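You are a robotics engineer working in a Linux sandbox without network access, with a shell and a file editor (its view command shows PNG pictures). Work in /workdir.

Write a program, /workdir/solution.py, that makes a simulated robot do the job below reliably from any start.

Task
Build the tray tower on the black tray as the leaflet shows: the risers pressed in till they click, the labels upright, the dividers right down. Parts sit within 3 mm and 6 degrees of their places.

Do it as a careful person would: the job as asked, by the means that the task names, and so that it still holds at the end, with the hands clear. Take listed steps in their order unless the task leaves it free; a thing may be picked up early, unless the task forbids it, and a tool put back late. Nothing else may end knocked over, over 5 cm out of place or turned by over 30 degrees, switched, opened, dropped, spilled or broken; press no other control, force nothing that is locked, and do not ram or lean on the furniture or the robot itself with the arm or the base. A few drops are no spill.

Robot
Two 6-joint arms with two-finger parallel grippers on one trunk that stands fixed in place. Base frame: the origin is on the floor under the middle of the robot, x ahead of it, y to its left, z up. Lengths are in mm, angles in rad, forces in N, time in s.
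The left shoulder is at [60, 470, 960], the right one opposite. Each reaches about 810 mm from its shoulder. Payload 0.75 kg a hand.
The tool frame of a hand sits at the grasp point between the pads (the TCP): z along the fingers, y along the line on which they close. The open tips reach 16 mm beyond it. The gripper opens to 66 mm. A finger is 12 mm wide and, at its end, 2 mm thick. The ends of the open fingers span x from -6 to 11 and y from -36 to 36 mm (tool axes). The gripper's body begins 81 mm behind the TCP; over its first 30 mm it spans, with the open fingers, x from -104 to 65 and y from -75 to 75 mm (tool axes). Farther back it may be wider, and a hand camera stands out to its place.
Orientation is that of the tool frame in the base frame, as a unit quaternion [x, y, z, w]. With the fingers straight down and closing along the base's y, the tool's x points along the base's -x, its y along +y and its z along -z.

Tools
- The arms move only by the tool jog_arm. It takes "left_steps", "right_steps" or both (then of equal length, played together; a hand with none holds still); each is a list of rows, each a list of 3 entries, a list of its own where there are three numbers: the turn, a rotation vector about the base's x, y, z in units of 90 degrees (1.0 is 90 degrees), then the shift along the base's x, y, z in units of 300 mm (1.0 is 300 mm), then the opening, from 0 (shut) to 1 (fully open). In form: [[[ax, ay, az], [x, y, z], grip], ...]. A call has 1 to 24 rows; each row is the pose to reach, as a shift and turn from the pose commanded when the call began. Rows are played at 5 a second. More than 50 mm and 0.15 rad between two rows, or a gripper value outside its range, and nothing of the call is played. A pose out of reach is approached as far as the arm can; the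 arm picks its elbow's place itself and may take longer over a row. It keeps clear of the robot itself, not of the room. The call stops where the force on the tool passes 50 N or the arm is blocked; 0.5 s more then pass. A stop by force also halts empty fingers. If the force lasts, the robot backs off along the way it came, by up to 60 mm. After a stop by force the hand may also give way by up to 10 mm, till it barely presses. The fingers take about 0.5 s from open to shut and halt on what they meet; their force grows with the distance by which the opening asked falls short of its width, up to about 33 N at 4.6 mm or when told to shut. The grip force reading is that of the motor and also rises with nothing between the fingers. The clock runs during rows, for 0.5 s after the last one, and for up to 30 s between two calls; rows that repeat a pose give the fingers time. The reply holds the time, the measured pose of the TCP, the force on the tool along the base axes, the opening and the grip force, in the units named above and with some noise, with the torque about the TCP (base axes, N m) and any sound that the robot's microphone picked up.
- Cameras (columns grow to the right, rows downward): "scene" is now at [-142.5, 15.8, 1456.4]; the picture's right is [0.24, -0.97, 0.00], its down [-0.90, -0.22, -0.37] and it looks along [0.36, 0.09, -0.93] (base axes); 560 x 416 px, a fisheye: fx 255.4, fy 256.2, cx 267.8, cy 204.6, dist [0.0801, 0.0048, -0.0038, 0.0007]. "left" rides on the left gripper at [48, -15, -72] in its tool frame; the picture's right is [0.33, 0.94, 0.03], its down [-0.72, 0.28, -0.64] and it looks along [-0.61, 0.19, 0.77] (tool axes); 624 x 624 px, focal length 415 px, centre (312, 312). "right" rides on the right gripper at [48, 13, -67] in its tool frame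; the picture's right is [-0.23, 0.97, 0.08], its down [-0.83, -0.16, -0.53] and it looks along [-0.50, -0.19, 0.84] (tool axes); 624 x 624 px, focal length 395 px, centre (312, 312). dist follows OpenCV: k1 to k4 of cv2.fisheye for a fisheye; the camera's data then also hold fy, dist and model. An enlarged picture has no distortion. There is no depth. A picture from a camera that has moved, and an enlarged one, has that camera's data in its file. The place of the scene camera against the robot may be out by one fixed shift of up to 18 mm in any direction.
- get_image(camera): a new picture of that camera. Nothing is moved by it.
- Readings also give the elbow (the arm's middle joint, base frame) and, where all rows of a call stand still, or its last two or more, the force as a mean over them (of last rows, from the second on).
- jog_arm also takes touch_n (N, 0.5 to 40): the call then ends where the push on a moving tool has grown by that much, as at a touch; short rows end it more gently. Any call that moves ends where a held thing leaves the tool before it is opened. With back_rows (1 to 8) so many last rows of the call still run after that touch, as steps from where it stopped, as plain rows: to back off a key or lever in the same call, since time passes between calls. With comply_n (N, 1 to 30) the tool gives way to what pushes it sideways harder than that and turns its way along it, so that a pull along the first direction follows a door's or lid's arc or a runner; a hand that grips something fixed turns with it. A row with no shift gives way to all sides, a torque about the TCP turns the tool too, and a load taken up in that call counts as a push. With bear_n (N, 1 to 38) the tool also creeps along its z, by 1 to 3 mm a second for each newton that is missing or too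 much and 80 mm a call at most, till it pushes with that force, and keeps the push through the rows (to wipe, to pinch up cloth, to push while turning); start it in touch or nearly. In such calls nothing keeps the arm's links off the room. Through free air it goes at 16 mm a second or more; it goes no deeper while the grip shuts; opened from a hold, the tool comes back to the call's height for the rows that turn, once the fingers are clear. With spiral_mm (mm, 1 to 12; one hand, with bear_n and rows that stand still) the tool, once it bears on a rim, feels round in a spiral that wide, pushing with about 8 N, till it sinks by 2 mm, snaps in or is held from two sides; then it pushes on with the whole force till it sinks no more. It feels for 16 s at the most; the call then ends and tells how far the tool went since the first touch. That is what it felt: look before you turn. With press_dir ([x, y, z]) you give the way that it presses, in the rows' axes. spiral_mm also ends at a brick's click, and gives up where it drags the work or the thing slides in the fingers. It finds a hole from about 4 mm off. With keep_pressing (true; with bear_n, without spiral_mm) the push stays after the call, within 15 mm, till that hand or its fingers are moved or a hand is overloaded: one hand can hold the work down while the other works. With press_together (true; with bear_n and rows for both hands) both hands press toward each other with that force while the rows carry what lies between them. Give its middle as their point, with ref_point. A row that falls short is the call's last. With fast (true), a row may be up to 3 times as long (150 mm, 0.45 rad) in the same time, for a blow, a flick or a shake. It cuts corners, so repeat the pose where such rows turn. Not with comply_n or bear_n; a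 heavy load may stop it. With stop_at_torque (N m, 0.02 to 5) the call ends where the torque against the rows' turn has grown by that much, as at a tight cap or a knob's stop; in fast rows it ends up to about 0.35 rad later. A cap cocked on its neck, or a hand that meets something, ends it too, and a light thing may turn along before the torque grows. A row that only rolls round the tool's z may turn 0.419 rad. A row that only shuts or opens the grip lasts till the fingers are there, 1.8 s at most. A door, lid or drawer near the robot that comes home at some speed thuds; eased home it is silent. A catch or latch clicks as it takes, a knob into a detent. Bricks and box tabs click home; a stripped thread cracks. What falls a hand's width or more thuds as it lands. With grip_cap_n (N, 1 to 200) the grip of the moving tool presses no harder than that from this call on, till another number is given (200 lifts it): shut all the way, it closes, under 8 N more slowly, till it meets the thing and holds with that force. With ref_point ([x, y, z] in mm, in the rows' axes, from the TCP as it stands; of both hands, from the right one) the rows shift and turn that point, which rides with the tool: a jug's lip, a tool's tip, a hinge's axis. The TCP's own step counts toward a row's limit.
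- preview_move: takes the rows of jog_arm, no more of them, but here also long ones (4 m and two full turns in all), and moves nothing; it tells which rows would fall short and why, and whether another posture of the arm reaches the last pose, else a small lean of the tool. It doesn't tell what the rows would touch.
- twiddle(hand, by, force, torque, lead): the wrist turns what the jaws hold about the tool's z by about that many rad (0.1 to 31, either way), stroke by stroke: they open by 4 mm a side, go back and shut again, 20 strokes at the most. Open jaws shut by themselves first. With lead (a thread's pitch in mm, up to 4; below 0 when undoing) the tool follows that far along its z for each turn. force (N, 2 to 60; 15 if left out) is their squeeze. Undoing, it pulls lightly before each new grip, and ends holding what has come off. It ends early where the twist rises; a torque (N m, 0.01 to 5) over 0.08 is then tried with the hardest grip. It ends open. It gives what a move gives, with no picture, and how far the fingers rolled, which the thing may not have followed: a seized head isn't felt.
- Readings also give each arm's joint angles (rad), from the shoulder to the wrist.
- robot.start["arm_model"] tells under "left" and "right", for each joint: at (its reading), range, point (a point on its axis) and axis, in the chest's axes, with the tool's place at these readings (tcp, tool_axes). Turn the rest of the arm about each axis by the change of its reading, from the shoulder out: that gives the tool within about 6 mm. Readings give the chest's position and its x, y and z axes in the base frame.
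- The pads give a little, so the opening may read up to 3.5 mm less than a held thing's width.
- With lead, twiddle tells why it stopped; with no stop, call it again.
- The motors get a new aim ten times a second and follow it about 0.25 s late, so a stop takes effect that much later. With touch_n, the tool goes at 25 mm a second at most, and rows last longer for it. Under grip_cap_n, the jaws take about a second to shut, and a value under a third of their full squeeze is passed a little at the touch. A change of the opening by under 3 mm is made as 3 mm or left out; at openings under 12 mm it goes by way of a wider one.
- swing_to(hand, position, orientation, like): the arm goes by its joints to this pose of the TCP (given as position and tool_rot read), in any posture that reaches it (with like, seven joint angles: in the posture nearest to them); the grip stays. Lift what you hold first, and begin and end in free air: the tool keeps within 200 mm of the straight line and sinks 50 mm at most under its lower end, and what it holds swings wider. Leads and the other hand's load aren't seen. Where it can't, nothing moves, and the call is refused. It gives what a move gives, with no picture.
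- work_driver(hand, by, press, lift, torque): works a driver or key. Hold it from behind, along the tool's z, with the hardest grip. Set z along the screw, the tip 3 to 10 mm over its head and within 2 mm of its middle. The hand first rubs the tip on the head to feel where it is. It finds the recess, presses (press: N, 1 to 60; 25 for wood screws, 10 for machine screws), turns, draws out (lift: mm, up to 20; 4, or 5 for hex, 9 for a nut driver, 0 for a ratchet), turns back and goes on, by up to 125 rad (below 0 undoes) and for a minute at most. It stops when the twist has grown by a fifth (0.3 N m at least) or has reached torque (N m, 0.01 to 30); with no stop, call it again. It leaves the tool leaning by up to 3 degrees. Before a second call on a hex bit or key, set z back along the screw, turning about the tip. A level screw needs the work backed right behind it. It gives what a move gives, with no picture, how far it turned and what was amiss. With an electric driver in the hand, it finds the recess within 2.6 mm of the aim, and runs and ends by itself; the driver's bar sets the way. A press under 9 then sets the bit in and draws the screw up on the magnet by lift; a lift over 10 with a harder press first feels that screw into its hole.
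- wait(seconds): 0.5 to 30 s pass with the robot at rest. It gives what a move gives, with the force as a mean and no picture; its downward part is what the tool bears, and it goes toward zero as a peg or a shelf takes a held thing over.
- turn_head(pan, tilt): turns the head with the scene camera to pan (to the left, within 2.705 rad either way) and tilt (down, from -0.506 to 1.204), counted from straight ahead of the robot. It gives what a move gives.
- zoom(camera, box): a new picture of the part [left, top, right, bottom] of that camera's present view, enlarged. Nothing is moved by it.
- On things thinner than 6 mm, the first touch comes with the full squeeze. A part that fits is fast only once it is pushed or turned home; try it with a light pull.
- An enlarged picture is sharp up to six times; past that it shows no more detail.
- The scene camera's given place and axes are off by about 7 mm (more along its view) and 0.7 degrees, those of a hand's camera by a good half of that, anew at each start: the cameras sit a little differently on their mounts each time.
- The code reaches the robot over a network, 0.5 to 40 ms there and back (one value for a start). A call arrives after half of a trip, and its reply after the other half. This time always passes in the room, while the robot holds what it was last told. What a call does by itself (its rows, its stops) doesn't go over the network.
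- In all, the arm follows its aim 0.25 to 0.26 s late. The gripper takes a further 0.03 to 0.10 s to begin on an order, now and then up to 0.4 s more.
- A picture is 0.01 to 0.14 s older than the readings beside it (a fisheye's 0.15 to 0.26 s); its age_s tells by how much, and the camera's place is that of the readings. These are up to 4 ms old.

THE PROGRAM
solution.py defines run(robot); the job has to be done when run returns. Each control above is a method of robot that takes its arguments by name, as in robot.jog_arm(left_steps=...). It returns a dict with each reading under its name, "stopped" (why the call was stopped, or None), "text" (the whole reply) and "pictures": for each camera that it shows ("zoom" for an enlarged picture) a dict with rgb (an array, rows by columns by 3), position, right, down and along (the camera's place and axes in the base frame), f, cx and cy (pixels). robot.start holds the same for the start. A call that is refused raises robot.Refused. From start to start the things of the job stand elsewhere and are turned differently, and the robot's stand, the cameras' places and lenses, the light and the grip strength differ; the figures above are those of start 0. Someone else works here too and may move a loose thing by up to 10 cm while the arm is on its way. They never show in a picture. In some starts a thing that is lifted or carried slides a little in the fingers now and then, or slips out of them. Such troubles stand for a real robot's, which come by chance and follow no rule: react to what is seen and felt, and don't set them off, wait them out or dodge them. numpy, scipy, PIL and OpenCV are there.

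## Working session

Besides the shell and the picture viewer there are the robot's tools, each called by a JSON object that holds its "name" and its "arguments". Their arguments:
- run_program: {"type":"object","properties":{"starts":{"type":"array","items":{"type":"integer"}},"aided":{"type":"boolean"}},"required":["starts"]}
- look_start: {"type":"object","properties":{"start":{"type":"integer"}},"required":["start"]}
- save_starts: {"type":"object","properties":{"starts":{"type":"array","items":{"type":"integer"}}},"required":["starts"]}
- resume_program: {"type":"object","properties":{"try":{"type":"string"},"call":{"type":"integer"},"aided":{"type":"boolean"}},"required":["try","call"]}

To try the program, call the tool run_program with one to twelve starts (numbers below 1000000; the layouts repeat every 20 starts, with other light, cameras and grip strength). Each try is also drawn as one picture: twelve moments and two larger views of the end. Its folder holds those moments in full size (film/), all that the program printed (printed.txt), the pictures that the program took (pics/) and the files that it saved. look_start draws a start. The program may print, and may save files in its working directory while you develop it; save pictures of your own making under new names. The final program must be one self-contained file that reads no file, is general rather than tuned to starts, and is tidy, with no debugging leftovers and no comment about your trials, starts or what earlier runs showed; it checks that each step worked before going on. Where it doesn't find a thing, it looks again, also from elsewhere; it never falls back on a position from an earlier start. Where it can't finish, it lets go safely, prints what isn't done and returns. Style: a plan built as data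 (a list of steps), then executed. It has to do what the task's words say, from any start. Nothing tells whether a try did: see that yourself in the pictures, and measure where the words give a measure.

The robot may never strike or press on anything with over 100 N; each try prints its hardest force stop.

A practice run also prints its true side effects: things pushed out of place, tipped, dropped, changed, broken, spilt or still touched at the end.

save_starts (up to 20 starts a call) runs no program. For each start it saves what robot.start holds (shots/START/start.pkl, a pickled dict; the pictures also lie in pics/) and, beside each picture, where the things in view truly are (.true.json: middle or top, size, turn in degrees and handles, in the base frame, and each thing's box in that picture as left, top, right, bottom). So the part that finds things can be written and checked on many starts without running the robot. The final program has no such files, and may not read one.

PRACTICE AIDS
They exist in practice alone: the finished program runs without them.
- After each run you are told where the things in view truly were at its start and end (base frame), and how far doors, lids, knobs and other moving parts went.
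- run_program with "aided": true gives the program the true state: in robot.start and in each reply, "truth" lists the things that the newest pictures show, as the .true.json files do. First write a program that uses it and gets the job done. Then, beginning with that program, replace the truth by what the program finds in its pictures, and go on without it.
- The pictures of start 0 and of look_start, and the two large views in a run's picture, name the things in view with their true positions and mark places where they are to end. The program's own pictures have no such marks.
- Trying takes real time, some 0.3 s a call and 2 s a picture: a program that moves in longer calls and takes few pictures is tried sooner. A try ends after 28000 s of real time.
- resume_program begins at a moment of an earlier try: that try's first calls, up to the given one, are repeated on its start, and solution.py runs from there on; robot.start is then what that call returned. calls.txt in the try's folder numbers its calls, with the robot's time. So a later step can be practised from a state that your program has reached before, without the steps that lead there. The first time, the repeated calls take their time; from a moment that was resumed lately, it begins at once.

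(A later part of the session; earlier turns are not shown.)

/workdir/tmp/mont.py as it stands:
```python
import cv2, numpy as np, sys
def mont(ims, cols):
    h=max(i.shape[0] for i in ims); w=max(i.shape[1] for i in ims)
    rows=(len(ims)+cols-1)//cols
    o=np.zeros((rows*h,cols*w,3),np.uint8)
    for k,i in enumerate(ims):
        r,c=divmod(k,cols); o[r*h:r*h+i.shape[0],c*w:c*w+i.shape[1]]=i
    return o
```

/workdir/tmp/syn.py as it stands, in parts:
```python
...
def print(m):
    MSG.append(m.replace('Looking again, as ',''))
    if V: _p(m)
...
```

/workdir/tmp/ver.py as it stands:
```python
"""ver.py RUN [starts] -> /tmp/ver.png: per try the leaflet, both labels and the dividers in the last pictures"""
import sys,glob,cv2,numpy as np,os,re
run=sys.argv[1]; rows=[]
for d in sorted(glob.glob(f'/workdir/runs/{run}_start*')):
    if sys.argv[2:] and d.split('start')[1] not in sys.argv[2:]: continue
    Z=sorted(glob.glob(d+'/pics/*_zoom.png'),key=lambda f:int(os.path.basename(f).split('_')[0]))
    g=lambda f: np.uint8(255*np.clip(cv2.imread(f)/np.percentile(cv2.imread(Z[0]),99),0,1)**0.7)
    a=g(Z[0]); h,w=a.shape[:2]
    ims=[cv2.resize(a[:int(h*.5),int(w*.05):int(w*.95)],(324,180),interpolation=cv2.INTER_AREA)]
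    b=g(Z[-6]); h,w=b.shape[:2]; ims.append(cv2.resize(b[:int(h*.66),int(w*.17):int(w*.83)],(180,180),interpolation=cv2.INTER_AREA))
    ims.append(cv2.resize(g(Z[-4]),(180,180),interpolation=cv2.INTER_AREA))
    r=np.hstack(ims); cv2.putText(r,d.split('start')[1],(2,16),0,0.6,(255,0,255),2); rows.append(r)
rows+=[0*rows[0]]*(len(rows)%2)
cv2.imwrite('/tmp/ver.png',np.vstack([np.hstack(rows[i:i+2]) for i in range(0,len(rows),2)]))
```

{"name": "run_program", "arguments": {"starts": [416,417,418,419,520,526,532,539]}}

```text
start 416: the program ran to its end; ended at 968 s after 895 calls; force stops 3, the hardest at 58 N; side effects: none; picture: runs/029_start416/film.png
truly, at the start (base frame, mm): memo tray middle [486.0, -11.0, 775.0], turned -80.0 degrees; memo tray middle [442.0, 226.0, 775.0], turned -85.0 degrees; pen tray middle [552.0, -231.0, 771.0], turned -80.0 degrees; label plate middle [336.0, 450.0, 775.0], turned 137.0 degrees; label plate middle [311.0, 422.0, 775.0], turned 137.0 degrees; long divider middle [665.0, -353.0, 775.0], turned 28.0 degrees; short divider middle [675.0, -372.0, 775.0], turned 28.0 degrees; short divider middle [686.0, -392.0, 775.0], turned 28.0 degrees; short divider middle [696.0, -412.0, 775.0], turned 28.0 degrees; tray riser middle [469.0, 460.0, 799.0], turned 61.0 degrees; tray riser middle [496.0, 485.0, 799.0], turned 125.0 degrees; tray riser middle [524.0, 511.0, 799.0], turned 132.0 degrees; tray riser middle [552.0, 536.0, 799.0], turned 132.0 degrees; tray riser middle [493.0, 434.0, 799.0], turned 164.0 degrees; tray riser middle [520.0, 459.0, 799.0], turned -74.0 degrees; tray riser middle [548.0, 484.0, 799.0], turned 132.0 degrees
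truly, at the end (base frame, mm): memo tray middle [483.0, -11.0, 775.0], turned -80.0 degrees; memo tray middle [483.0, -12.0, 855.0], turned -80.0 degrees; pen tray middle [486.0, -12.0, 932.0], turned -80.0 degrees; label plate middle [376.0, -30.0, 773.0], turned -80.0 degrees; label plate middle [375.0, -31.0, 854.0], turned -80.0 degrees; long divider middle [486.0, -12.0, 934.0], turned 10.0 degrees; short divider middle [486.0, -12.0, 934.0], turned 100.0 degrees; short divider middle [434.0, -20.0, 934.0], turned 100.0 degrees; short divider middle [537.0, -3.0, 934.0], turned 100.0 degrees; tray riser middle [392.0, 62.0, 892.0], turned 10.0 degrees; tray riser middle [422.0, -112.0, 892.0], turned 166.0 degrees; tray riser middle [550.0, 90.0, 812.0], turned 93.0 degrees; tray riser middle [549.0, 89.0, 892.0], turned -65.0 degrees; tray riser middle [393.0, 63.0, 812.0], turned 78.0 degrees; tray riser middle [423.0, -111.0, 812.0], turned -158.0 degrees; round stamp middle [240.0, 662.0, 787.0], turned -85.0 degrees
Looking again, as the riser has slipped out of the fingers.
The tower is built.

start 417: the program ran to its end; ended at 861 s after 845 calls; force stops 0; side effects: none; picture: runs/029_start417/film.png
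truly, at the start (base frame, mm): memo tray middle [416.0, 32.0, 768.0], turned -93.0 degrees; memo tray middle [396.0, -210.0, 768.0], turned 85.0 degrees; pen tray middle [503.0, 273.0, 764.0], turned 99.0 degrees; label plate middle [477.0, 467.0, 768.0], turned 110.0 degrees; label plate middle [441.0, 454.0, 768.0], turned 110.0 degrees; long divider middle [408.0, -347.0, 768.0], turned -12.0 degrees; short divider middle [404.0, -369.0, 768.0], turned -12.0 degrees; short divider middle [399.0, -392.0, 768.0], turned -12.0 degrees; short divider middle [395.0, -414.0, 768.0], turned -12.0 degrees; tray riser middle [581.0, 450.0, 792.0], turned 12.0 degrees; tray riser middle [619.0, 448.0, 792.0], turned 30.0 degrees; tray riser middle [657.0, 446.0, 792.0], turned 68.0 degrees; tray riser middle [685.0, 465.0, 792.0], turned 142.0 degrees; tray riser middle [579.0, 414.0, 792.0], turned -110.0 degrees; tray riser middle [617.0, 412.0, 792.0], turned 87.0 degrees; tray riser middle [656.0, 410.0, 792.0], turned 157.0 degrees
truly, at the end (base frame, mm): memo tray middle [415.0, 31.0, 768.0], turned -92.0 degrees; memo tray middle [415.0, 32.0, 850.0], turned -92.0 degrees; pen tray middle [418.0, 33.0, 929.0], turned 88.0 degrees; label plate middle [303.0, 34.0, 766.0], turned 88.0 degrees; label plate middle [303.0, 35.0, 848.0], turned 88.0 degrees; long divider middle [418.0, 33.0, 931.0], turned 178.0 degrees; short divider middle [472.0, 32.0, 931.0], turned -92.0 degrees; short divider middle [418.0, 32.0, 931.0], turned -92.0 degrees; short divider middle [364.0, 34.0, 931.0], turned -92.0 degrees; tray riser middle [502.0, 120.0, 805.0], turned -16.0 degrees; tray riser middle [497.0, -61.0, 888.0], turned 82.0 degrees; tray riser middle [497.0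, -62.0, 805.0], turned 50.0 degrees; tray riser middle [502.0, 120.0, 888.0], turned 40.0 degrees; tray riser middle [334.0, -56.0, 888.0], turned 95.0 degrees; tray riser middle [339.0, 125.0, 888.0], turned 122.0 degrees; round stamp middle [397.0, 741.0, 779.0], turned -136.0 degrees
The tower is built.

start 418: the program ran to its end; ended at 720 s after 709 calls; force stops 0; side effects: none; picture: runs/029_start418/film.png
truly, at the start (base frame, mm): memo tray middle [411.0, -24.0, 770.0], turned -104.0 degrees; memo tray middle [444.0, 212.0, 770.0], turned -97.0 degrees; pen tray middle [428.0, -285.0, 766.0], turned -87.0 degrees; label plate middle [338.0, 412.0, 770.0], turned 118.0 degrees; label plate middle [373.0, 430.0, 770.0], turned 118.0 degrees; long divider middle [421.0, -438.0, 770.0], turned -14.0 degrees; short divider middle [415.0, -461.0, 770.0], turned -14.0 degrees; tray riser middle [483.0, 382.0, 795.0], turned -53.0 degrees; tray riser middle [522.0, 383.0, 795.0], turned 123.0 degrees; tray riser middle [561.0, 384.0, 795.0], turned -130.0 degrees; tray riser middle [600.0, 385.0, 795.0], turned -39.0 degrees; tray riser middle [484.0, 345.0, 795.0], turned -150.0 degrees; tray riser middle [523.0, 346.0, 795.0], turned 92.0 degrees; tray riser middle [562.0, 347.0, 795.0], turned 92.0 degrees; tray riser middle [601.0, 348.0, 795.0], turned -117.0 degrees; riser holder middle [542.0, 365.0, 763.0], turned -88.0 degrees
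truly, at the end (base frame, mm): memo tray middle [411.0, -25.0, 770.0], turned -103.0 degrees; memo tray middle [411.0, -26.0, 854.0], turned -103.0 degrees; pen tray middle [413.0, -27.0, 934.0], turned -103.0 degrees; label plate middle [300.0, 0.0, 768.0], turned 77.0 degrees; label plate middle [300.0, -1.0, 852.0], turned 77.0 degrees; long divider middle [413.0, -27.0, 936.0], turned 167.0 degrees; short divider middle [360.0, -15.0, 936.0], turned -102.0 degrees; short divider middle [413.0, -27.0, 936.0], turned -103.0 degrees; short divider middle [467.0, -39.0, 936.0], turned -103.0 degrees; tray riser middle [475.0, -135.0, 892.0], turned 144.0 degrees; tray riser middle [353.0, 82.0, 892.0], turned 83.0 degrees; tray riser middle [313.0, -98.0, 892.0], turned 118.0 degrees; tray riser middle [313.0, -98.0, 808.0], turned -107.0 degrees; tray riser middle [475.0, -134.0, 808.0], turned 78.0 degrees; tray riser middle [354.0, 82.0, 808.0], turned 47.0 degrees; tray riser middle [515.0, 46.0, 892.0], turned 18.0 degrees
The tower is built.

start 419: the program ran to its end; ended at 1191 s after 1020 calls; force stops 0; side effects: none; picture: runs/029_start419/film.png
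truly, at the start (base frame, mm): memo tray middle [575.0, -43.0, 776.0], turned -79.0 degrees; memo tray middle [530.0, 178.0, 776.0], turned -73.0 degrees; pen tray middle [557.0, -277.0, 772.0], turned -74.0 degrees; label plate middle [324.0, 329.0, 776.0], turned -95.0 degrees; label plate middle [362.0, 325.0, 776.0], turned -95.0 degrees; long divider middle [691.0, -407.0, 776.0], turned 177.0 degrees; short divider middle [689.0, -431.0, 776.0], turned 177.0 degrees; short divider middle [688.0, -454.0, 776.0], turned 177.0 degrees; short divider middle [687.0, -477.0, 776.0], turned 177.0 degrees; tray riser middle [439.0, 375.0, 801.0], turned 170.0 degrees; tray riser middle [478.0, 378.0, 801.0], turned -155.0 degrees; tray riser middle [516.0, 382.0, 801.0], turned 158.0 degrees; tray riser middle [555.0, 385.0, 801.0], turned 50.0 degrees; tray riser middle [417.0, 346.0, 801.0], turned 104.0 degrees; tray riser middle [481.0, 342.0, 801.0], turned -73.0 degrees; tray riser middle [520.0, 345.0, 801.0], turned 88.0 degrees
truly, at the end (base frame, mm): memo tray middle [545.0, -45.0, 776.0], turned -63.0 degrees; memo tray middle [545.0, -45.0, 860.0], turned -63.0 degrees; pen tray middle [547.0, -43.0, 940.0], turned -63.0 degrees; label plate middle [444.0, -97.0, 774.0], turned 117.0 degrees; label plate middle [444.0, -97.0, 858.0], turned 117.0 degrees; long divider middle [547.0, -44.0, 942.0], turned -153.0 degrees; short divider middle [547.0, -44.0, 942.0], turned -63.0 degrees; short divider middle [499.0, -69.0, 942.0], turned -63.0 degrees; short divider middle [596.0, -19.0, 942.0], turned -63.0 degrees; tray riser middle [432.0, 1.0, 898.0], turned -173.0 degrees; tray riser middle [580.0, 76.0, 898.0], turned -68.0 degrees; tray riser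 middle [516.0, -163.0, 815.0], turned 93.0 degrees; tray riser middle [432.0, 1.0, 815.0], turned -1.0 degrees; tray riser middle [516.0, -163.0, 898.0], turned -30.0 degrees; tray riser middle [580.0, 76.0, 815.0], turned 104.0 degrees; round stamp middle [242.0, 756.0, 788.0], turned -49.0 degrees
The tower is built.

start 520: the program ran to its end; ended at 1152 s after 934 calls; force stops 0; side effects: none; picture: runs/029_start520/film.png
truly, at the start (base frame, mm): memo tray middle [629.0, 70.0, 768.0], turned -89.0 degrees; memo tray middle [592.0, 342.0, 768.0], turned -90.0 degrees; pen tray middle [535.0, -149.0, 764.0], turned -90.0 degrees; label plate middle [432.0, 482.0, 768.0], turned 71.0 degrees; label plate middle [467.0, 470.0, 768.0], turned 71.0 degrees; long divider middle [630.0, -301.0, 768.0], turned -1.0 degrees; short divider middle [630.0, -323.0, 768.0], turned -1.0 degrees; short divider middle [629.0, -345.0, 768.0], turned -1.0 degrees; short divider middle [629.0, -368.0, 768.0], turned -1.0 degrees; tray riser middle [558.0, 509.0, 791.0], turned 109.0 degrees; tray riser middle [593.0, 521.0, 791.0], turned 109.0 degrees; tray riser middle [628.0, 533.0, 791.0], turned 109.0 degrees; tray riser middle [663.0, 546.0, 791.0], turned 34.0 degrees; tray riser middle [570.0, 476.0, 791.0], turned 109.0 degrees; tray riser middle [605.0, 488.0, 791.0], turned -22.0 degrees; tray riser middle [640.0, 500.0, 791.0], turned -98.0 degrees
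truly, at the end (base frame, mm): memo tray middle [553.0, 109.0, 768.0], turned -80.0 degrees; memo tray middle [553.0, 108.0, 848.0], turned -80.0 degrees; pen tray middle [557.0, 108.0, 924.0], turned -80.0 degrees; label plate middle [447.0, 89.0, 766.0], turned -80.0 degrees; label plate middle [448.0, 89.0, 846.0], turned -80.0 degrees; long divider middle [557.0, 108.0, 926.0], turned -170.0 degrees; short divider middle [608.0, 117.0, 926.0], turned 101.0 degrees; short divider middle [557.0, 108.0, 926.0], turned 100.0 degrees; short divider middle [506.0, 99.0, 925.0], turned 100.0 degrees; tray riser middle [463.0, 181.0, 884.0], turned 74.0 degrees; tray riser middle [650.0, 37.0, 884.0], turned 149.0 degrees; tray riser middle [618.0, 209.0, 884.0], turned 14.0 degrees; tray riser middle [463.0, 181.0, 804.0], turned 74.0 degrees; tray riser middle [495.0, 9.0, 884.0], turned -42.0 degrees; tray riser middle [494.0, 9.0, 804.0], turned -148.0 degrees; round stamp middle [424.0, 738.0, 780.0], turned -107.0 degrees
The tower is built.

start 526: the program ran to its end; ended at 777 s after 743 calls; force stops 0; side effects: none; picture: runs/029_start526/film.png
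truly, at the start (base frame, mm): memo tray middle [373.0, -68.0, 767.0], turned -94.0 degrees; memo tray middle [370.0, -311.0, 767.0], turned 78.0 degrees; pen tray middle [464.0, 160.0, 763.0], turned 73.0 degrees; label plate middle [375.0, 368.0, 767.0], turned 58.0 degrees; label plate middle [341.0, 390.0, 767.0], turned 58.0 degrees; long divider middle [387.0, -467.0, 767.0], turned -15.0 degrees; short divider middle [381.0, -490.0, 767.0], turned -15.0 degrees; short divider middle [375.0, -514.0, 767.0], turned -15.0 degrees; short divider middle [369.0, -537.0, 767.0], turned -15.0 degrees; tray riser middle [559.0, 374.0, 792.0], turned -116.0 degrees; tray riser middle [625.0, 365.0, 793.0], turned 70.0 degrees; tray riser middle [665.0, 359.0, 793.0], turned -166.0 degrees; tray riser middle [705.0, 353.0, 793.0], turned -104.0 degrees; tray riser middle [579.0, 333.0, 793.0], turned -165.0 degrees; tray riser middle [619.0, 327.0, 793.0], turned 81.0 degrees; tray riser middle [659.0, 321.0, 793.0], turned 108.0 degrees
truly, at the end (base frame, mm): memo tray middle [371.0, -64.0, 767.0], turned -94.0 degrees; memo tray middle [372.0, -63.0, 854.0], turned -94.0 degrees; pen tray middle [376.0, -63.0, 937.0], turned 86.0 degrees; label plate middle [254.0, -56.0, 765.0], turned -94.0 degrees; label plate middle [254.0, -54.0, 852.0], turned 86.0 degrees; long divider middle [376.0, -63.0, 939.0], turned -4.0 degrees; short divider middle [320.0, -58.0, 939.0], turned 86.0 degrees; short divider middle [376.0, -63.0, 939.0], turned 86.0 degrees; short divider middle [432.0, -67.0, 939.0], turned -94.0 degrees; tray riser middle [297.0, 39.0, 894.0], turned 19.0 degrees; tray riser middle [454.0, -165.0, 894.0], turned -140.0 degrees; tray riser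 middle [282.0, -153.0, 807.0], turned -152.0 degrees; tray riser middle [296.0, 38.0, 807.0], turned 147.0 degrees; tray riser middle [468.0, 26.0, 894.0], turned 75.0 degrees; tray riser middle [283.0, -152.0, 894.0], turned 63.0 degrees; oblong stamp middle [342.0, 656.0, 778.0], turned -51.0 degrees
The tower is built.

start 532: the program ran to its end; ended at 955 s after 889 calls; force stops 1, the hardest at 54 N; side effects: none; picture: runs/029_start532/film.png
truly, at the start (base frame, mm): memo tray middle [439.0, -52.0, 761.0], turned -91.0 degrees; memo tray middle [417.0, 199.0, 761.0], turned -78.0 degrees; pen tray middle [417.0, -306.0, 757.0], turned -99.0 degrees; label plate middle [343.0, 391.0, 761.0], turned -100.0 degrees; label plate middle [383.0, 384.0, 761.0], turned 80.0 degrees; long divider middle [464.0, -496.0, 761.0], turned 176.0 degrees; short divider middle [465.0, -472.0, 761.0], turned 176.0 degrees; short divider middle [462.0, -521.0, 761.0], turned -4.0 degrees; short divider middle [460.0, -545.0, 761.0], turned -4.0 degrees; tray riser middle [523.0, 393.0, 788.0], turned 37.0 degrees; tray riser middle [564.0, 393.0, 788.0], turned 61.0 degrees; tray riser middle [606.0, 394.0, 788.0], turned -140.0 degrees; tray riser middle [647.0, 394.0, 788.0], turned 91.0 degrees; tray riser middle [524.0, 354.0, 788.0], turned 107.0 degrees; tray riser middle [565.0, 354.0, 788.0], turned 91.0 degrees; tray riser middle [606.0, 355.0, 788.0], turned 91.0 degrees
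truly, at the end (base frame, mm): memo tray middle [437.0, -50.0, 761.0], turned -91.0 degrees; memo tray middle [437.0, -50.0, 850.0], turned -91.0 degrees; pen tray middle [440.0, -50.0, 934.0], turned -91.0 degrees; label plate middle [317.0, -48.0, 759.0], turned 89.0 degrees; label plate middle [317.0, -49.0, 848.0], turned -91.0 degrees; long divider middle [440.0, -50.0, 936.0], turned -1.0 degrees; short divider middle [498.0, -50.0, 936.0], turned 89.0 degrees; short divider middle [383.0, -50.0, 936.0], turned 90.0 degrees; short divider middle [441.0, -50.0, 936.0], turned -91.0 degrees; tray riser middle [354.0, 48.0, 891.0], turned -6.0 degrees; tray riser middle [351.0, -146.0, 891.0], turned -89.0 degrees; tray riser middle [351.0, -146.0, 802.0], turned 84.0 degrees; tray riser middle [354.0, 49.0, 802.0], turned 63.0 degrees; tray riser middle [526.0, -148.0, 891.0], turned -31.0 degrees; tray riser middle [529.0, 46.0, 891.0], turned 14.0 degrees; tray riser middle [529.0, 46.0, 802.0], turned 4.0 degrees
Looking again, as the riser has slipped out of the fingers.
The tower is built.

start 539: the program ran to its end; ended at 1144 s after 963 calls; force stops 0; side effects: none; picture: runs/029_start539/film.png
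truly, at the start (base frame, mm): memo tray middle [575.0, -43.0, 776.0], turned -79.0 degrees; memo tray middle [530.0, 178.0, 776.0], turned -73.0 degrees; pen tray middle [557.0, -278.0, 772.0], turned -74.0 degrees; label plate middle [324.0, 329.0, 776.0], turned -95.0 degrees; label plate middle [362.0, 325.0, 776.0], turned -95.0 degrees; long divider middle [691.0, -408.0, 776.0], turned 177.0 degrees; short divider middle [689.0, -431.0, 776.0], turned 177.0 degrees; short divider middle [688.0, -454.0, 776.0], turned 177.0 degrees; short divider middle [687.0, -478.0, 776.0], turned 177.0 degrees; tray riser middle [439.0, 375.0, 801.0], turned 170.0 degrees; tray riser middle [478.0, 378.0, 801.0], turned -155.0 degrees; tray riser middle [517.0, 382.0, 801.0], turned 158.0 degrees; tray riser middle [555.0, 385.0, 801.0], turned 50.0 degrees; tray riser middle [417.0, 346.0, 801.0], turned 104.0 degrees; tray riser middle [481.0, 341.0, 801.0], turned -73.0 degrees; tray riser middle [520.0, 345.0, 801.0], turned 88.0 degrees
truly, at the end (base frame, mm): memo tray middle [539.0, -40.0, 776.0], turned -60.0 degrees; memo tray middle [539.0, -40.0, 860.0], turned -60.0 degrees; pen tray middle [541.0, -38.0, 940.0], turned -60.0 degrees; label plate middle [440.0, -96.0, 774.0], turned 120.0 degrees; label plate middle [440.0, -97.0, 858.0], turned 120.0 degrees; long divider middle [541.0, -38.0, 942.0], turned -150.0 degrees; short divider middle [494.0, -65.0, 942.0], turned -60.0 degrees; short divider middle [541.0, -38.0, 942.0], turned -60.0 degrees; short divider middle [589.0, -11.0, 942.0], turned -60.0 degrees; tray riser middle [424.0, 1.0, 898.0], turned -160.0 degrees; tray riser middle [568.0, 83.0, 815.0], turned -54.0 degrees; tray riser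 middle [568.0, 83.0, 898.0], turned 118.0 degrees; round stamp middle [242.0, 755.0, 788.0], turned -49.0 degrees; oblong stamp middle [219.0, 645.0, 788.0], turned -41.0 degrees; oblong stamp middle [303.0, 772.0, 788.0], turned -127.0 degrees; round stamp middle [279.0, 614.0, 788.0], turned -50.0 degrees
The tower is built.
```

```bash
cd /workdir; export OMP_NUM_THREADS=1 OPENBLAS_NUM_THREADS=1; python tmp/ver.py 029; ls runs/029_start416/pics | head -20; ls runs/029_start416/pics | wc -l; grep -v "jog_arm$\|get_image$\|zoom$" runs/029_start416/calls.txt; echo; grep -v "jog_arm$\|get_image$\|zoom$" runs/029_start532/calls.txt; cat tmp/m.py
```

```text
000_left.json
000_left.png
000_right.json
000_right.png
000_scene.json
000_scene.png
004_scene.json
004_scene.png
009_zoom.json
009_zoom.png
010_zoom.json
010_zoom.png
011_zoom.json
011_zoom.png
012_zoom.json
012_zoom.png
013_zoom.json
013_zoom.png
015_zoom.json
015_zoom.png
624
3 3.9 s turn_head

3 3.9 s turn_head
#!/usr/bin/env python3
# usage: m.py out cols scale files...
import sys,cv2
sys.path.insert(0,'/workdir/tmp')
from mont import *
out,cols,sc=sys.argv[1],int(sys.argv[2]),float(sys.argv[3])
ims=[]
for f in sys.argv[4:]:
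    im=cv2.imread(f)
    if im is None: print('missing',f); continue
    im=cv2.resize(im,None,fx=sc,fy=sc,interpolation=cv2.INTER_CUBIC if sc>1 else cv2.INTER_AREA)
    p=f.split('/')
    cv2.putText(im,(p[-3] if len(p)>2 else '')+' '+p[-1][:-4],(4,14),0,0.45,(0,255,255),1)
    ims.append(im)
cv2.imwrite(out,mont(ims,cols))
```

View /tmp/ver.png

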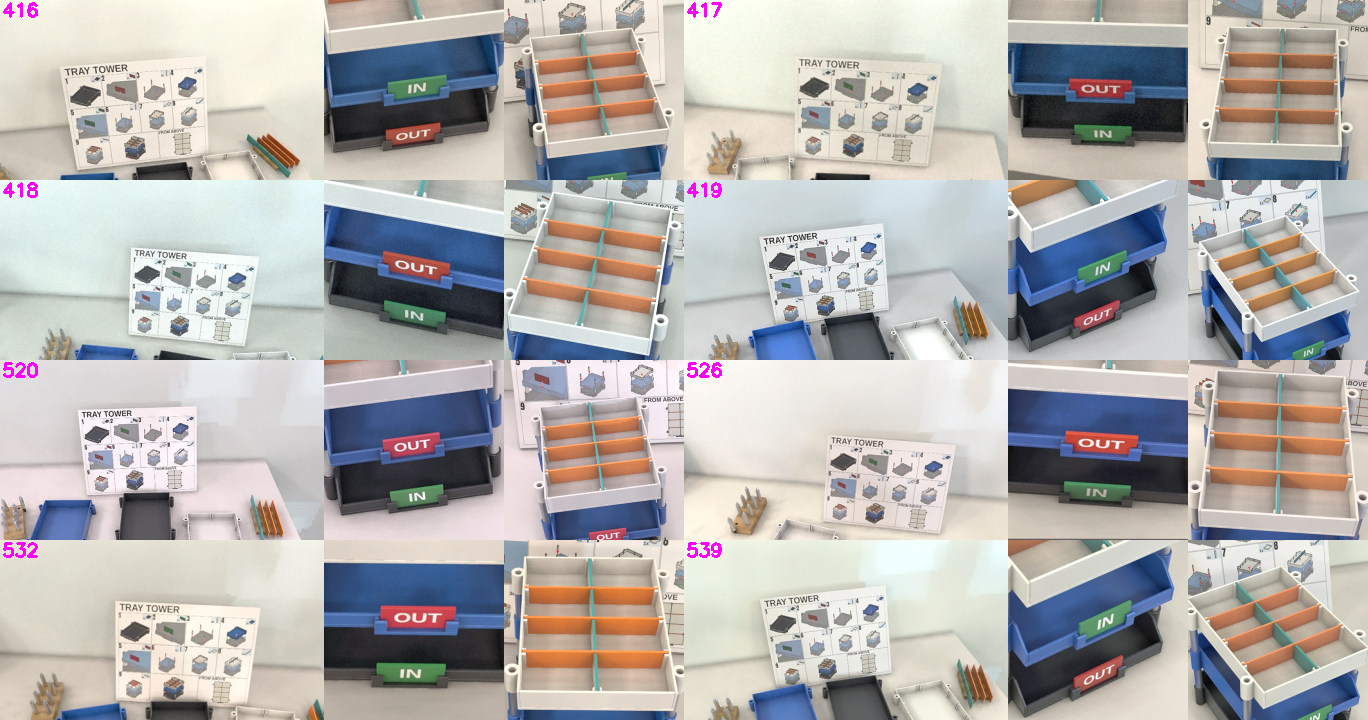

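```bash
cd /workdir; python - <<'E'
import re
for s in (416,532):
    L=[l.split() for l in open(f'runs/029_start{s}/calls.txt')]
    seq=''.join({'jog_arm':'j','zoom':'z','get_image':'i'}.get(l[3],'?') for l in L)
    print(s,[(m.start()+1,m.end(),L[m.start()][1]) for m in re.finditer('z{3,}',seq)])
E
sed -n '1035,1135p' solution.py
```

```text
416 [(8, 20, '14.1'), (246, 255, '312.8'), (883, 895, '966.0')]
532 [(8, 17, '14.6'), (252, 261, '328.7'), (877, 889, '952.8')]
        return self.chain.inverse(inv(self.base.frame()) @ tool @ inv(self.hand.local)) - self.joints.offsets

    def drawn_in(self, tool, rise, back):
        """The joint readings for a pose so much higher and nearer to the shoulder."""
        return self.solve(shift(*rise * Z - back * unit((tool[:3, 3] - self.chain.shoulder) * (1, 1, 0))) @ tool)

    def send(self, aims):
        """Plays aims for the joints, one to a row."""
        for first in range(0, len(aims), 24):
            start, batch = self.chain.braced(self.aim), aims[first:first + 24]
            twists = [twist_to(self.chain.braced(aim), start) for aim in batch]
            rows = [[(t[3:] / (90 * DEG)).tolist(), (t[:3] / 300).tolist(), self.opening / FULL_OPENING]
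                    for t in twists]
            try:
                reply = self.robot.jog_arm(**{f"{self.name}_steps": rows})
            except self.robot.Refused as refusal:
                raise Trouble(f"a move of the {self.name} arm was refused: {refusal}") from refusal
            self.note(reply)
            self.other.note(reply)
            stopped = "out of reach" if "out of reach" in reply["text"] else reply["stopped"]
            self.aim = self.angles if stopped else batch[-1]
            self.clicked |= "heard: snap" in reply["text"]
            self.check_hold()
            self.other.check_hold()
            if stopped:
                raise Stopped(f"the {self.name} arm was stopped: {stopped}")

    def check_hold(self):
        if self.held and not self.feels_part():
            part, self.held = self.held, None
            part.lose(2)
            raise Trouble(f"the {part.name} has slipped out of the fingers")

    def ramp(self, start, end, stride):
        """Aims from one toward another, within the limits and with the tool going at most a stride of mm to a row."""
        end = np.clip(end, *self.limits.T)
        steps = [self.chain.jacobian(angles) @ (end - start) for angles in np.linspace(start, end, 5)]
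        rows = max(max(norm(step[:3]) / stride, norm(step[3:]) / min(0.13, stride / 150)) for step in steps)
        return list(np.linspace(start, end, int(rows) + 2)[1:])

    def follow(self, path, stride=35.0, rest=1):
        """Goes through free air by way of joint angles, leading each joint by its stiction."""
        aims, last, lead = [self.aim], self.angles, np.clip(self.aim - self.angles, -self.STICTION, self.STICTION)
        for angles in path:
            before, last = last, angles
            lead = np.where(abs(angles - before) > 0.0008, np.sign(angles - before) * self.STICTION, lead)
            aims += self.ramp(aims[-1], angles + lead, stride)
        self.send(aims[1:] + aims[-1:] * rest)
        dragged = (self.angles - before) * np.sign(lead) > 0.002
        self.aim = self.angles + np.where(dragged, lead, np.clip(self.aim - self.angles, -self.STICTION, self.STICTION))

    def glide(self, tool, stride=12.0, rest=1):
        """Goes straight to a pose nearby."""
        start = self.hand.frame()
        twist = twist_to(tool, start)
        shares = np.linspace(0, 1, int(norm(twist[:3]) / 15) + 2)[1:]
        self.follow([self.solve(nudged(start, share * twist)) for share in shares], stride, rest)

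    def settle(self, tool, points, tolerance):
        """Moves toward a pose till the given points of the tool are within a tolerance."""
        for _ in range(3):
            if norm((carry(self.hand.frame(), points) - carry(tool, points)) * (1, 1, 0.5), axis=-1).max() > tolerance:
                self.follow([self.solve(tool)], 10.0)

    def bear(self, tool, trim, force):
        """Aims for a pose with a trim, and so far beyond it that the soft joints push down there with a force."""
        angles = self.solve(shift(*trim) @ tool)
        lead = np.clip((self.solve(shift(z=-1 - force / 8) @ tool) - self.angles) / 0.001, -1, 1) * self.STICTION
        wrench = np.r_[-Z, np.cross(tool[:3, :3] @ PINCH, -Z)] * force
        aim = angles + lead + self.chain.jacobian(angles + self.joints.offsets).T @ wrench / self.STIFFNESS
        self.send(self.ramp(self.aim, aim, 6.0))

    def miss(self, tool):
        return carry(self.hand.frame(), PINCH) - carry(tool, PINCH)

    def press(self, tool, limit, beyond=0.0, sway=0 * X, detour=lambda height: 0 * X):
        """Pushes down to a pose or some mm beyond, harder where it sticks, up to a force or a click.

        Where it sticks well short of the pose, it also sways to and fro, ever wider. Tells how far short it ends.
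        """
        force, trim, step, stalls, height = 0.0, np.zeros(3), 3.0, 0, self.miss(tool)[2]
        with suppress(Stopped):
            while height > 1 - beyond and not self.clicked:
                swaying = sway.any() and height > 3
                aside = detour(height) + swaying * sway * max(stalls - 1, 0) * (-1) ** stalls
                self.bear(shift(*aside + max(height - step, -beyond - 1) * Z) @ tool, trim, force)
                miss = self.miss(tool) - detour(height)
                gained, height = height - miss[2], min(height, miss[2])
                stalls = stalls + 1 if gained < 0.8 else 0
                if stalls > 1 + 4 * swaying and force >= limit:
                    break
                trim = np.clip(trim - 0.5 * miss * (1, 1, 0), -3 - force / 3, 3 + force / 3)
                force = np.clip(force + (2.2 + force / 16 if stalls else (step - gained) / 2), 0, limit)
                step = np.clip(2 * gained, 1.0, 4.0)
        if stalls or beyond:
            self.send(self.ramp(self.aim, self.angles, 15.0))
        return self.miss(tool)[2]

    def grip(self, opening):
        self.opening = float(opening)
        self.send([self.aim] * 3)
```

```bash
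cd /workdir; sed -n '1935,2224p' solution.py
```

```text
            edges = [(before[sink], sink)]
            while edges[0][0] != source:
                edges.insert(0, (before[edges[0][0]], edges[0][0]))
            edge = next((edge for edge in [edges[-1]] + edges if edge not in stances), None)
            if edge is None:
                return totals[sink], [(holds[min(after, before) if after == sink else after], stances[before, after])
                                      for before, after in edges]
            stances[edge] = check(*edge)
            costs[edge] = fixed[edge] + stances[edge].cost

    def dragging(self, part):
        """An arm, its pose with the fingertips on a fallen part, and shifts that lead to where that can be grasped."""
        def has_room(arm, tool, steps):
            return all(arm.strain(angles) < 2.5 and room.arm_gap(arm, angles, DRAG_OPENING) > 2.5
                       for angles in (arm.solve(shift(*step + 4 * Z) @ tool) for step in steps))

        def gap(step):
            return room.gap(part.shape, part.sized(shift(*step) @ eased(part)))

        room, top = self.still_room(part), np.r_[part.middle()[:2], part.corners()[:, 2].max()]
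        length = max((part.sized()[:3, :3] * (part.shape.high - part.shape.low)).T, key=norm)
        headings, lengthwise = np.arange(12) * 30 * DEG, np.arctan2(length[1], length[0])
        tools = [pointing(top + share * length + 4 * tilt * Z, heading, tilt)
                 @ turn(Z, heading - lengthwise + roll * DEG) @ shift(*-TIP)
                 for roll, tilt, share, heading in product((0, 180, 90), (0.1, 0.4, 0.7), (0, -0.25, 0.25), headings)]
        touches = [(arm, tool) for tool, arm in product(tools, self.arms) if has_room(arm, tool, (0 * Z, HOVER * Z))]
        ways = [np.outer((0.2, 0.45, 0.7, 1), reach * turn(Z, heading)[:3, 0])
                for reach, heading in product((40, 70, 110), headings)]
        for way in sorted(ways, key=lambda way: norm(way[3]) / 20 + way[3, 0] / 40 - gap(way[2] + 8 * Z)):
            touch = min(map(gap, way)) > -1 and next((touch for touch in touches if has_room(*touch, way)), None)
            if touch and any(room.stance(hold, part, shift(*way[2]) @ eased(part), part.kind.turns).cost < 2
                             for hold in self.holds(part.kind.makeshifts)):
                return *touch, way
        return None


# ---------------------------------------------------------------------------
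# Picking, passing, putting and pressing, with a look before and after each
# ---------------------------------------------------------------------------

class Worker:
    GAZE = np.array([-0.42, 0.0, 0.9])      # from the tool toward the middle of its camera's view

    def __init__(self, robot):
        self.world = World()
        self.arms = [Arm(robot, self.world, name) for name in ("left", "right")]
        self.arms[0].other, self.arms[1].other = self.arms[::-1]
        self.bench = Bench(robot, self.world)
        self.planner = Planner(self.bench, self.arms)
        self.vantages = [Node(self.world, None, pose()) for _ in range(2)]
        self.headings = cycle([(0.9, -0.9, 0.0, 1.9, -1.9), (0.0, 1.9, -1.9, 2.8), (-1.9, -0.2, 1.0, -2.8)])

    def travel(self, arm, tool):
        """Takes an arm to a pose by a free way. If it is hemmed in, it will rise a little before its next move."""
        arm.withdraw()
        room = self.planner.room(arm.base)
        way = room.way(arm, arm.solve(tool))
        if not way:
            if room.arm_gap(arm, arm.angles, arm.opening, arm.held) < 5:
                arm.exit = shift(z=20) @ arm.hand.frame()
            raise Trouble(f"the {arm.name} arm finds no free way")
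        arm.follow(way, 24.0 if arm.held else 38.0, rest=2)

    def park(self, arm):
        """Takes an arm out of the way: beside the trunk or, with a part, over its own side of the table."""
        arm.withdraw()
        angles = arm.solve(pointing((200, arm.side * 720, 1090), arm.side * 0.9, 0.3))
        if arm.held:
            room, tool = self.planner.room(arm.base), arm.hand.frame()
            choices = [arm.drawn_in(tool, *mm) * (0, 1, 1, 1, 1, 1) for mm in product((0, 50, 100, 150), (0, 60, 120))]
            angles = next((angles for angles in choices if np.isfinite(arm.strain(angles))
                           and room.arm_gap(arm, angles, 0, arm.held) > 12), arm.angles)
        if norm(arm.angles - angles) > 0.2:
            self.travel(arm, arm.tool_at(angles))

    def call(self, arm, tool):
        """Brings one arm in, with the other out of its way."""
        self.park(arm.other)
        self.travel(arm, tool)

    def gaze(self, arm, spot, distance, heading=0.0, tilt=0.0):
        """Turns an arm's camera on a spot, from as steeply above as it reaches. Tells whether it does."""
        bearing, room = np.arctan2(*(spot - arm.chain.shoulder)[1::-1]), self.planner.still_room()
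        with suppress(Trouble):
            for lean in sorted(np.arange(-0.4, 1.0, 0.1), key=abs):
                tool = (shift(*spot) @ turn(Z, bearing) @ turn(Y, -lean) @ pointing((0, 0, 0), heading, tilt)
                        @ shift(*-distance * self.GAZE))
                angles, eye = arm.solve(tool), (tool @ arm.camera.local)[:3, 3]
                if arm.strain(angles) < 1.5 and room.arm_gap(arm, angles, FULL_OPENING) > 11 and room.shows(spot, eye):
                    self.call(arm, tool)
                    return True
        return False

    def calibrate(self, arm):
        """Learns the errors of an arm's readings from pictures of its fingers, a tray near it and the middle one."""
        trays = [thing for thing in self.bench.things if thing.kind in TRAYS and thing.parent]
        if not trays:
            raise Trouble("no tray is to be seen")
        near, middle = (min(trays, key=lambda tray: abs(tray.middle()[1] - y)) for y in (arm.chain.shoulder[1], 0))
        for tray, distance, heading, tilt in ((near, 200, 0.0, 0.0), (near, 130, 1.3, -0.3), (near, 150, -1.3, -0.2),
                                              (middle, 260, -0.5, 0.0), (middle, 150, 0.7, 0.0)):
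            reached = self.gaze(arm, tray.middle(), distance, heading, tilt)
            for opening in (25, FULL_OPENING) if heading == 0 else ():
                arm.grip(opening)
                arm.find_fingers()
            if reached:
                observe(self.world, [arm.shoot()], [tray], 4000)

    def see(self, arms, things):
        shots = [arm.shoot() for arm in arms] + [self.bench.head.shoot(things[0].corners())]
        for thing in things:
            thing.unsettle()
        missed = observe(self.world, shots, things)
        for thing in missed:
            if not (thing.in_hand() or thing.fitted or thing.parent in missed or thing is self.bench.tower):
                thing.lose(1)
        if missed:
            raise Trouble(f"the {missed[-1].name} is not where it was thought to be")

    def examine(self, spot, headings):
        """Two pictures of a spot from different sides, or fewer where no free hand gets there."""
        arms, shots = sorted(self.arms, key=lambda arm: norm(arm.chain.shoulder - spot)), []
        for arm, heading in product(arms, headings):
            if len(shots) < 2 and not arm.held and self.gaze(arm, spot, 210, heading):
                if arm.opening < FULL_OPENING:
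                    arm.grip(FULL_OPENING)
                (view, camera), vantage = arm.shoot(), self.vantages[len(shots)]
                vantage.attach(arm.base, all_round(0.7, 0.15), camera.frame())
                shots.append((view, vantage))
        return shots

    def hunt(self, kinds):
        """Looks for missing things with the hands' cameras: at the likely spots first, then all over the table."""
        bench, spots, headings = self.bench, [], next(self.headings)
        wanted = [thing for thing in bench.missing() if thing.kind in kinds]
        for thing in wanted:
            landmarks = [thing] + bench.all(RACK) * (thing.kind is RISER)
            spots += [landmark.middle() for landmark in landmarks if landmark.was_seen()]
            spots += bench.leads(thing, bench.falls(thing.kind), 2)
        grid = product((320, 490, 660), range(-510, 600, 170), [0])
        for spot in spots + sorted(grid, key=lambda spot: norm((spots or [0 * Z])[0] - spot)):
            wanted = [thing for thing in wanted if not thing.parent]
            shots = self.examine(bench.under(spot), headings) if wanted else []
            if len(shots) == 2:
                bench.look_through(shots)
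                for thing in wanted:
                    bench.find_anyhow(thing, spot)

    def close_in(self, part, hold, tool, away):
        """Brings the open fingers round a part from where away(mm) is, and shuts them."""
        arm, grasp = hold
        arm.exit = arm.hand.frame()
        self.see([arm], [part])
        arm.settle(away(HOVER), [PINCH], 3.0)
        arm.glide(away(HOVER / 3))
        self.see([arm], [part])
        arm.glide(tool())
        arm.settle(tool(), [PINCH], 0.9)
        arm.grasp = grasp
        arm.grip(0)
        if not arm.feels_part():
            part.misses += 1
            raise Trouble(f"the fingers have missed the {part.name}")

    def reach_down(self, part, hold, spin):
        def tool():
            return part.frame() @ spin @ hold.grasp.frame(part.scale)

        hold.arm.withdraw()
        hold.arm.opening = hold.grasp.opening
        self.call(hold.arm, shift(z=HOVER) @ tool())
        self.close_in(part, hold, tool, lambda mm: shift(z=mm) @ tool())

    def pick(self, part, hold, spin):
        part.unsettle(5)
        part.fumbled = part.lies()
        self.reach_down(part, hold, spin)
        part.fumbled = False
        hold.arm.take(part)
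        hold.arm.exit = shift(z=HOVER) @ hold.arm.hand.frame()
        hold.arm.withdraw()
        self.see([hold.arm], [part])

    def hand_over(self, part, giver, taker, meeting):
        spin = self.planner.match(part, giver.grasp, taker.grasp)[0]

        def tool():
            return part.frame() @ spin @ taker.grasp.frame(part.scale)

        self.call(giver.arm, meeting)
        taker.arm.opening = taker.grasp.opening
        self.travel(taker.arm, tool() @ shift(z=-stand_off(part)))
        self.close_in(part, taker, tool, lambda mm: tool() @ shift(z=-mm))
        giver.arm.held, giver.arm.exit = None, giver.arm.hand.frame() @ shift(z=-stand_off(part))
        taker.arm.take(part)
        giver.arm.withdraw()
        self.see([taker.arm], [part])

    def put(self, arm, seat, spin):
        """Lowers the held part into its seat, lifting it and aiming anew while it lands on the rim or jams.

        A plate goes in with one corner first, which is then moved up to the end of the slot.
        """
        part, kind = arm.held, arm.held.kind

        def tool(height, slant=0):
            slanted = turn(Y, slant * kind.dip / part.shape.high[0])
            return seat.frame() @ spin @ shift(z=height) @ slanted @ inv(part.local)

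        def detour(height):
            return (seat.frame() @ spin)[:3, 0] * slant * kind.dip * (0.8 if height < 8.5 else -0.5)

        def feet():
            return carry(part.sized(part.local), part.shape.corners[part.shape.corners[:, 2] == 0])

        self.call(arm, tool(HOVER))
        arm.exit, arm.clicked = arm.hand.frame(), False
        self.see([arm], seat.with_base(part))
        slant = min((-1, 1), key=lambda slant: arm.strain(arm.solve(tool(kind.entry, slant))))
        for _ in range(5):
            arm.glide(shift(*detour(HOVER)) @ tool(kind.entry + kind.dip + 5, slant))
            self.see([arm], seat.with_base(part))
            arm.settle(shift(*detour(HOVER)) @ tool(kind.entry + kind.dip + 4, slant), feet(), 0.9)
            arm.press(tool(kind.entry - 7 - 0.8 * kind.dip, slant), kind.forces[0],
                      sway=seat.frame()[:3, 1] * kind.dip / 3, detour=detour)
            part.unsettle(2)
            self.see([arm], seat.with_base(part))
            if seat.has_entered(part):
                short = arm.press(tool(0), kind.forces[1], 4.0, seat.frame()[:3, 0] * kind.dip / 3)
                if short < 7 or kind is RISER:
                    return self.let_go(arm, part, seat, short)
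                part.unsettle(4)
                self.see([arm], seat.with_base(part))
            depth = kind.entry - seat.misfit(part, part.shape.corners)[:, 2].min()
            arm.glide(shift(z=max(8, depth)) @ arm.hand.frame())
        raise Trouble(f"the {part.name} does not go into its seat")

    def let_go(self, arm, part, seat, short):
        """Leaves a part in its seat, where the hand has stopped some mm short, and looks how far it has got."""
        part.attach(seat.base, all_round(1, 1))
        part.clicked, arm.held, arm.exit = arm.clicked, None, shift(z=HOVER) @ arm.hand.frame()
        arm.withdraw()
        if part.clicked or short < 2 and part.kind is not RISER:
            part.attach(seat.base, all_round(0.7, 0.7 / part.shape.radius / DEG), seat.nearest(part))
        else:
            part.attach(seat.base, doubt(0.7, 0.7, 2, 3, 3, 0.5), shift(z=max(short, 2.5)) @ seat.nearest(part))
        self.see([arm], seat.with_base(part))

    def press_home(self, part, seat):
        hold, stance = self.planner.pressing(part, seat)
        self.reach_down(part, hold, stance.frame)
        hold.arm.clicked = False
        tool = seat.nearest(part) @ stance.frame @ hold.grasp.frame(part.scale)
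        short = hold.arm.press(tool, part.kind.forces[2], 4.0, seat.frame()[:3, 0] * part.kind.dip / 3)
        self.let_go(hold.arm, part, seat, short)

    def drag(self, part):
        """Slides a part that no grasp reaches into the open, under the fingertips. It then has to be found anew."""
        plan, part.fumbled = None if part.kind in TRAYS else self.planner.dragging(part), False
        if plan:
            arm, tool, way = plan
            touch, arm.opening = inv(part.frame()) @ tool, DRAG_OPENING
            self.call(arm, shift(z=HOVER) @ tool)
            self.see([arm], [part])
            tool = pose(tool[:3, :3], (part.frame() @ touch)[:3, 3])
            arm.exit = shift(z=HOVER) @ tool
            arm.glide(shift(z=5) @ tool)
            for step in [0 * Z, *way]:
                arm.exit = shift(*step + HOVER * Z) @ tool
                arm.bear(tool, step, 7.0)
            part.attach(self.bench.table, frame=shift(*way[-1]) @ part.frame())
        part.lose(2)

    def lay_down(self, arm):
        """Sets the held part down on the nearest free spot of the table, as it is held or with the fingers down."""
        part, room, present = arm.held, self.planner.still_room(), arm.hand.frame()
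        spots = sorted(product(range(250, 700, 40), range(-700, 701, 40)), key=lambda spot: norm(spot - present[:2, 3]))
        attitudes = [pose(present[:3, :3])] + [pointing((0, 0, 0), heading, 0) for heading in (0, 1.5, -1.5)]
        for attitude, spot in product(attitudes, spots):
            height = self.bench.level() - carry(part.sized(attitude @ part.local), part.shape.corners)[:, 2].min()
            angles = arm.solve(shift(*spot, height + 14) @ attitude)
            if arm.strain(angles) < 1.5 and room.arm_gap(arm, angles, arm.grasp.opening, part) > 8:
                self.call(arm, shift(*spot, height + HOVER) @ attitude)
                arm.exit = arm.hand.frame()
                arm.glide(shift(*spot, height + 2) @ attitude, 8.0)
                arm.held = None
                part.attach(self.bench.table)
                return arm.withdraw()
        raise Trouble(f"there is no room to lay the {part.name} down")
```

```bash
cd /workdir; for s in 416 532; do echo $s; sed -n '205,256p' runs/029_start$s/calls.txt | awk '{printf "%s:%s%s ", $1,$2,substr($4,1,1)}'; echo; ls runs/029_start$s/pics/*.png | xargs -n1 basename | awk -F_ '$1>=205 && $1<=320' | sed 's/.png//' | tr '\n' ' '; echo; done; cat runs/029_start416/pics/009_zoom.json
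```

```text
416
205:258.4j 206:259.5j 207:260.5j 208:261.8j 209:264.2j 210:264.2g 211:264.3z 212:270.3j 213:274.6j 214:274.6g 215:274.7z 216:276.5j 217:276.5g 218:276.5z 219:278.2j 220:279.1j 221:280.2j 222:280.9j 223:281.9j 224:282.8j 225:283.5j 226:283.6g 227:283.6z 228:285.4j 229:286.7j 230:287.5j 231:288.4j 232:289.5j 233:290.2j 234:291.1j 235:291.8j 236:292.5j 237:293.7j 238:294.8j 239:295.7j 240:296.5j 241:297.9j 242:299.2j 243:303.4j 244:308.8j 245:312.8j 246:312.8z 247:312.8z 248:312.9z 249:312.9z 250:313.1z 251:313.3z 252:313.5z 253:313.8z 254:313.9z 255:314.4z 256:320.1j 
212_left 213_zoom 225_left 226_zoom 229_left 230_zoom 232_left 233_zoom 239_left 240_zoom 244_left 245_zoom 247_left 248_zoom 256_left 257_zoom 278_zoom 279_zoom 280_zoom 281_zoom 282_zoom 283_zoom 284_zoom 285_zoom 286_zoom 287_zoom 291_right 292_zoom 294_right 295_zoom 319_right 320_zoom 
532
205:273.0j 206:273.0g 207:273.1z 208:274.3j 209:275.5j 210:276.4j 211:277.7j 212:280.1j 213:280.1g 214:280.2z 215:285.9j 216:288.8j 217:288.8g 218:288.9z 219:290.8j 220:290.9g 221:290.9z 222:292.3j 223:293.3j 224:294.2j 225:295.6j 226:296.4j 227:297.3j 228:298.1j 229:298.8j 230:299.8j 231:299.8g 232:299.8z 233:301.1j 234:302.1j 235:302.8j 236:303.6j 237:304.5j 238:305.4j 239:306.6j 240:307.3j 241:308.3j 242:309.0j 243:309.9j 244:310.9j 245:312.0j 246:312.8j 247:313.9j 248:315.3j 249:318.6j 250:324.1j 251:328.6j 252:328.7z 253:328.7z 254:328.8z 255:328.9z 256:329.1z 
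205_zoom 213_left 214_zoom 230_left 231_zoom 234_left 235_zoom 237_left 238_zoom 244_left 245_zoom 249_left 250_zoom 252_left 253_zoom 263_left 264_zoom 286_zoom 287_zoom 288_zoom 289_zoom 290_zoom 291_zoom 292_zoom 293_zoom 294_zoom 295_zoom 299_right 300_zoom 303_right 304_zoom 
{"position": [-111.7, 0.0, 1484.0], "right": [0.0007, -1.0, 0.0], "down": [-0.7524, -0.0005, -0.6587], "along": [0.6587, 0.0004, -0.7524], "f": 472.1, "cx": 281.0, "cy": 280.8, "age_s": 0.225}
```

```bash
cd /workdir; A=runs/029_start416/pics; B=runs/029_start532/pics; python tmp/m.py /tmp/a.png 4 0.55 $A/247_left.png $A/256_left.png $A/257_zoom.png $A/291_right.png $A/292_zoom.png $A/294_right.png $A/319_right.png $A/320_zoom.png $B/252_left.png $B/263_left.png $B/264_zoom.png $B/299_right.png $B/300_zoom.png $B/303_right.png; grep -n "def feels_part" -A22 solution.py; grep -n "def withdraw" -A16 solution.py; grep -n "^RISER\b\|^RISER =" -B1 -A8 solution.py
```

```text
1137:    def feels_part(self):
1138-        return self.grasp.width * 0.6 - 0.8 < self.read("grip_width") < self.grasp.width * 1.2 + 3
1139-
1140-    def take(self, part):
1141-        """Notes that the part is now centred between the shut fingers."""
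1142-        local = max(inv(self.hand.frame()) @ part.frame() @ part.kind.turns,
1143-                    key=lambda local: np.trace(local[:3, :3] @ self.grasp.rotation))
1144-        part.put(self.hand, shift(y=-carry(part.sized(local), self.grasp.point)[1]) @ local, doubt())
1145-        part.loosen(doubt(1, 0.4, 1, 3, 2, 1), PINCH)
1146-        self.held, self.exit = part, None
1147-        part.shape, part.misses, part.lifted, part.clicked = part.kind.shape, 0, True, False
1148-
1149-    def withdraw(self):
1150-        """Leaves a tight place by the way that was noted on entering it; fingers that carry nothing open first."""
1151-        if self.opening == 0 and not self.held:
1152-            self.grip(self.grasp.opening)
1153-        way_out, self.exit = self.exit, None
1154-        if way_out is not None:
1155-            self.glide(way_out, 8.0 if self.held else 12.0)
1156-        if self.angles[2] < self.limits[2, 0] + 0.08:
1157-            self.follow([self.drawn_in(self.hand.frame(), 0, 15)])
1158-
1159-    def shoot(self):
1149:    def withdraw(self):
1150-        """Leaves a tight place by the way that was noted on entering it; fingers that carry nothing open first."""
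1151-        if self.opening == 0 and not self.held:
1152-            self.grip(self.grasp.opening)
1153-        way_out, self.exit = self.exit, None
1154-        if way_out is not None:
1155-            self.glide(way_out, 8.0 if self.held else 12.0)
1156-        if self.angles[2] < self.limits[2, 0] + 0.08:
1157-            self.follow([self.drawn_in(self.hand.frame(), 0, 15)])
1158-
1159-    def shoot(self):
1160-        view = View(self.robot.get_image(camera=self.name)["pictures"][self.name])
1161-        self.camera.local = inv(self.reading()) @ view.stated
1162-        return view, self.camera
1163-
1164-    def find_fingers(self):
1165-        """Learns from a picture of the fingers where the camera sits on the hand."""
1309-                     plate_makeshifts([-76, -48, -20, 20, 48, 76]), 5, 9)
1310:RISER = Kind("riser", riser(), 24, LOWER_SHOULDER, (6, 28, 34),
1311-             riser_grasps(), pin_grasps(), riser_makeshifts(), RACK_FLOOR, 17)
1312-RACK = Kind("rack", block(160, 66, RACK_HEIGHT), 2)
1313-
1314-TRAYS = [BLUE_TRAY, BLACK_TRAY, PEN_TRAY]
1315-KIT = [*TRAYS, LONG_DIVIDER, *[SHORT_DIVIDER] * 3, *LABELS, RACK, *[RISER] * 8]
1316-HOLDERS = [Kind("divider holder", block(130, 92.3, 15.1), 2), Kind("label holder", block(71.2, 71.2, 14), 4)]
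1317-
1318-
```

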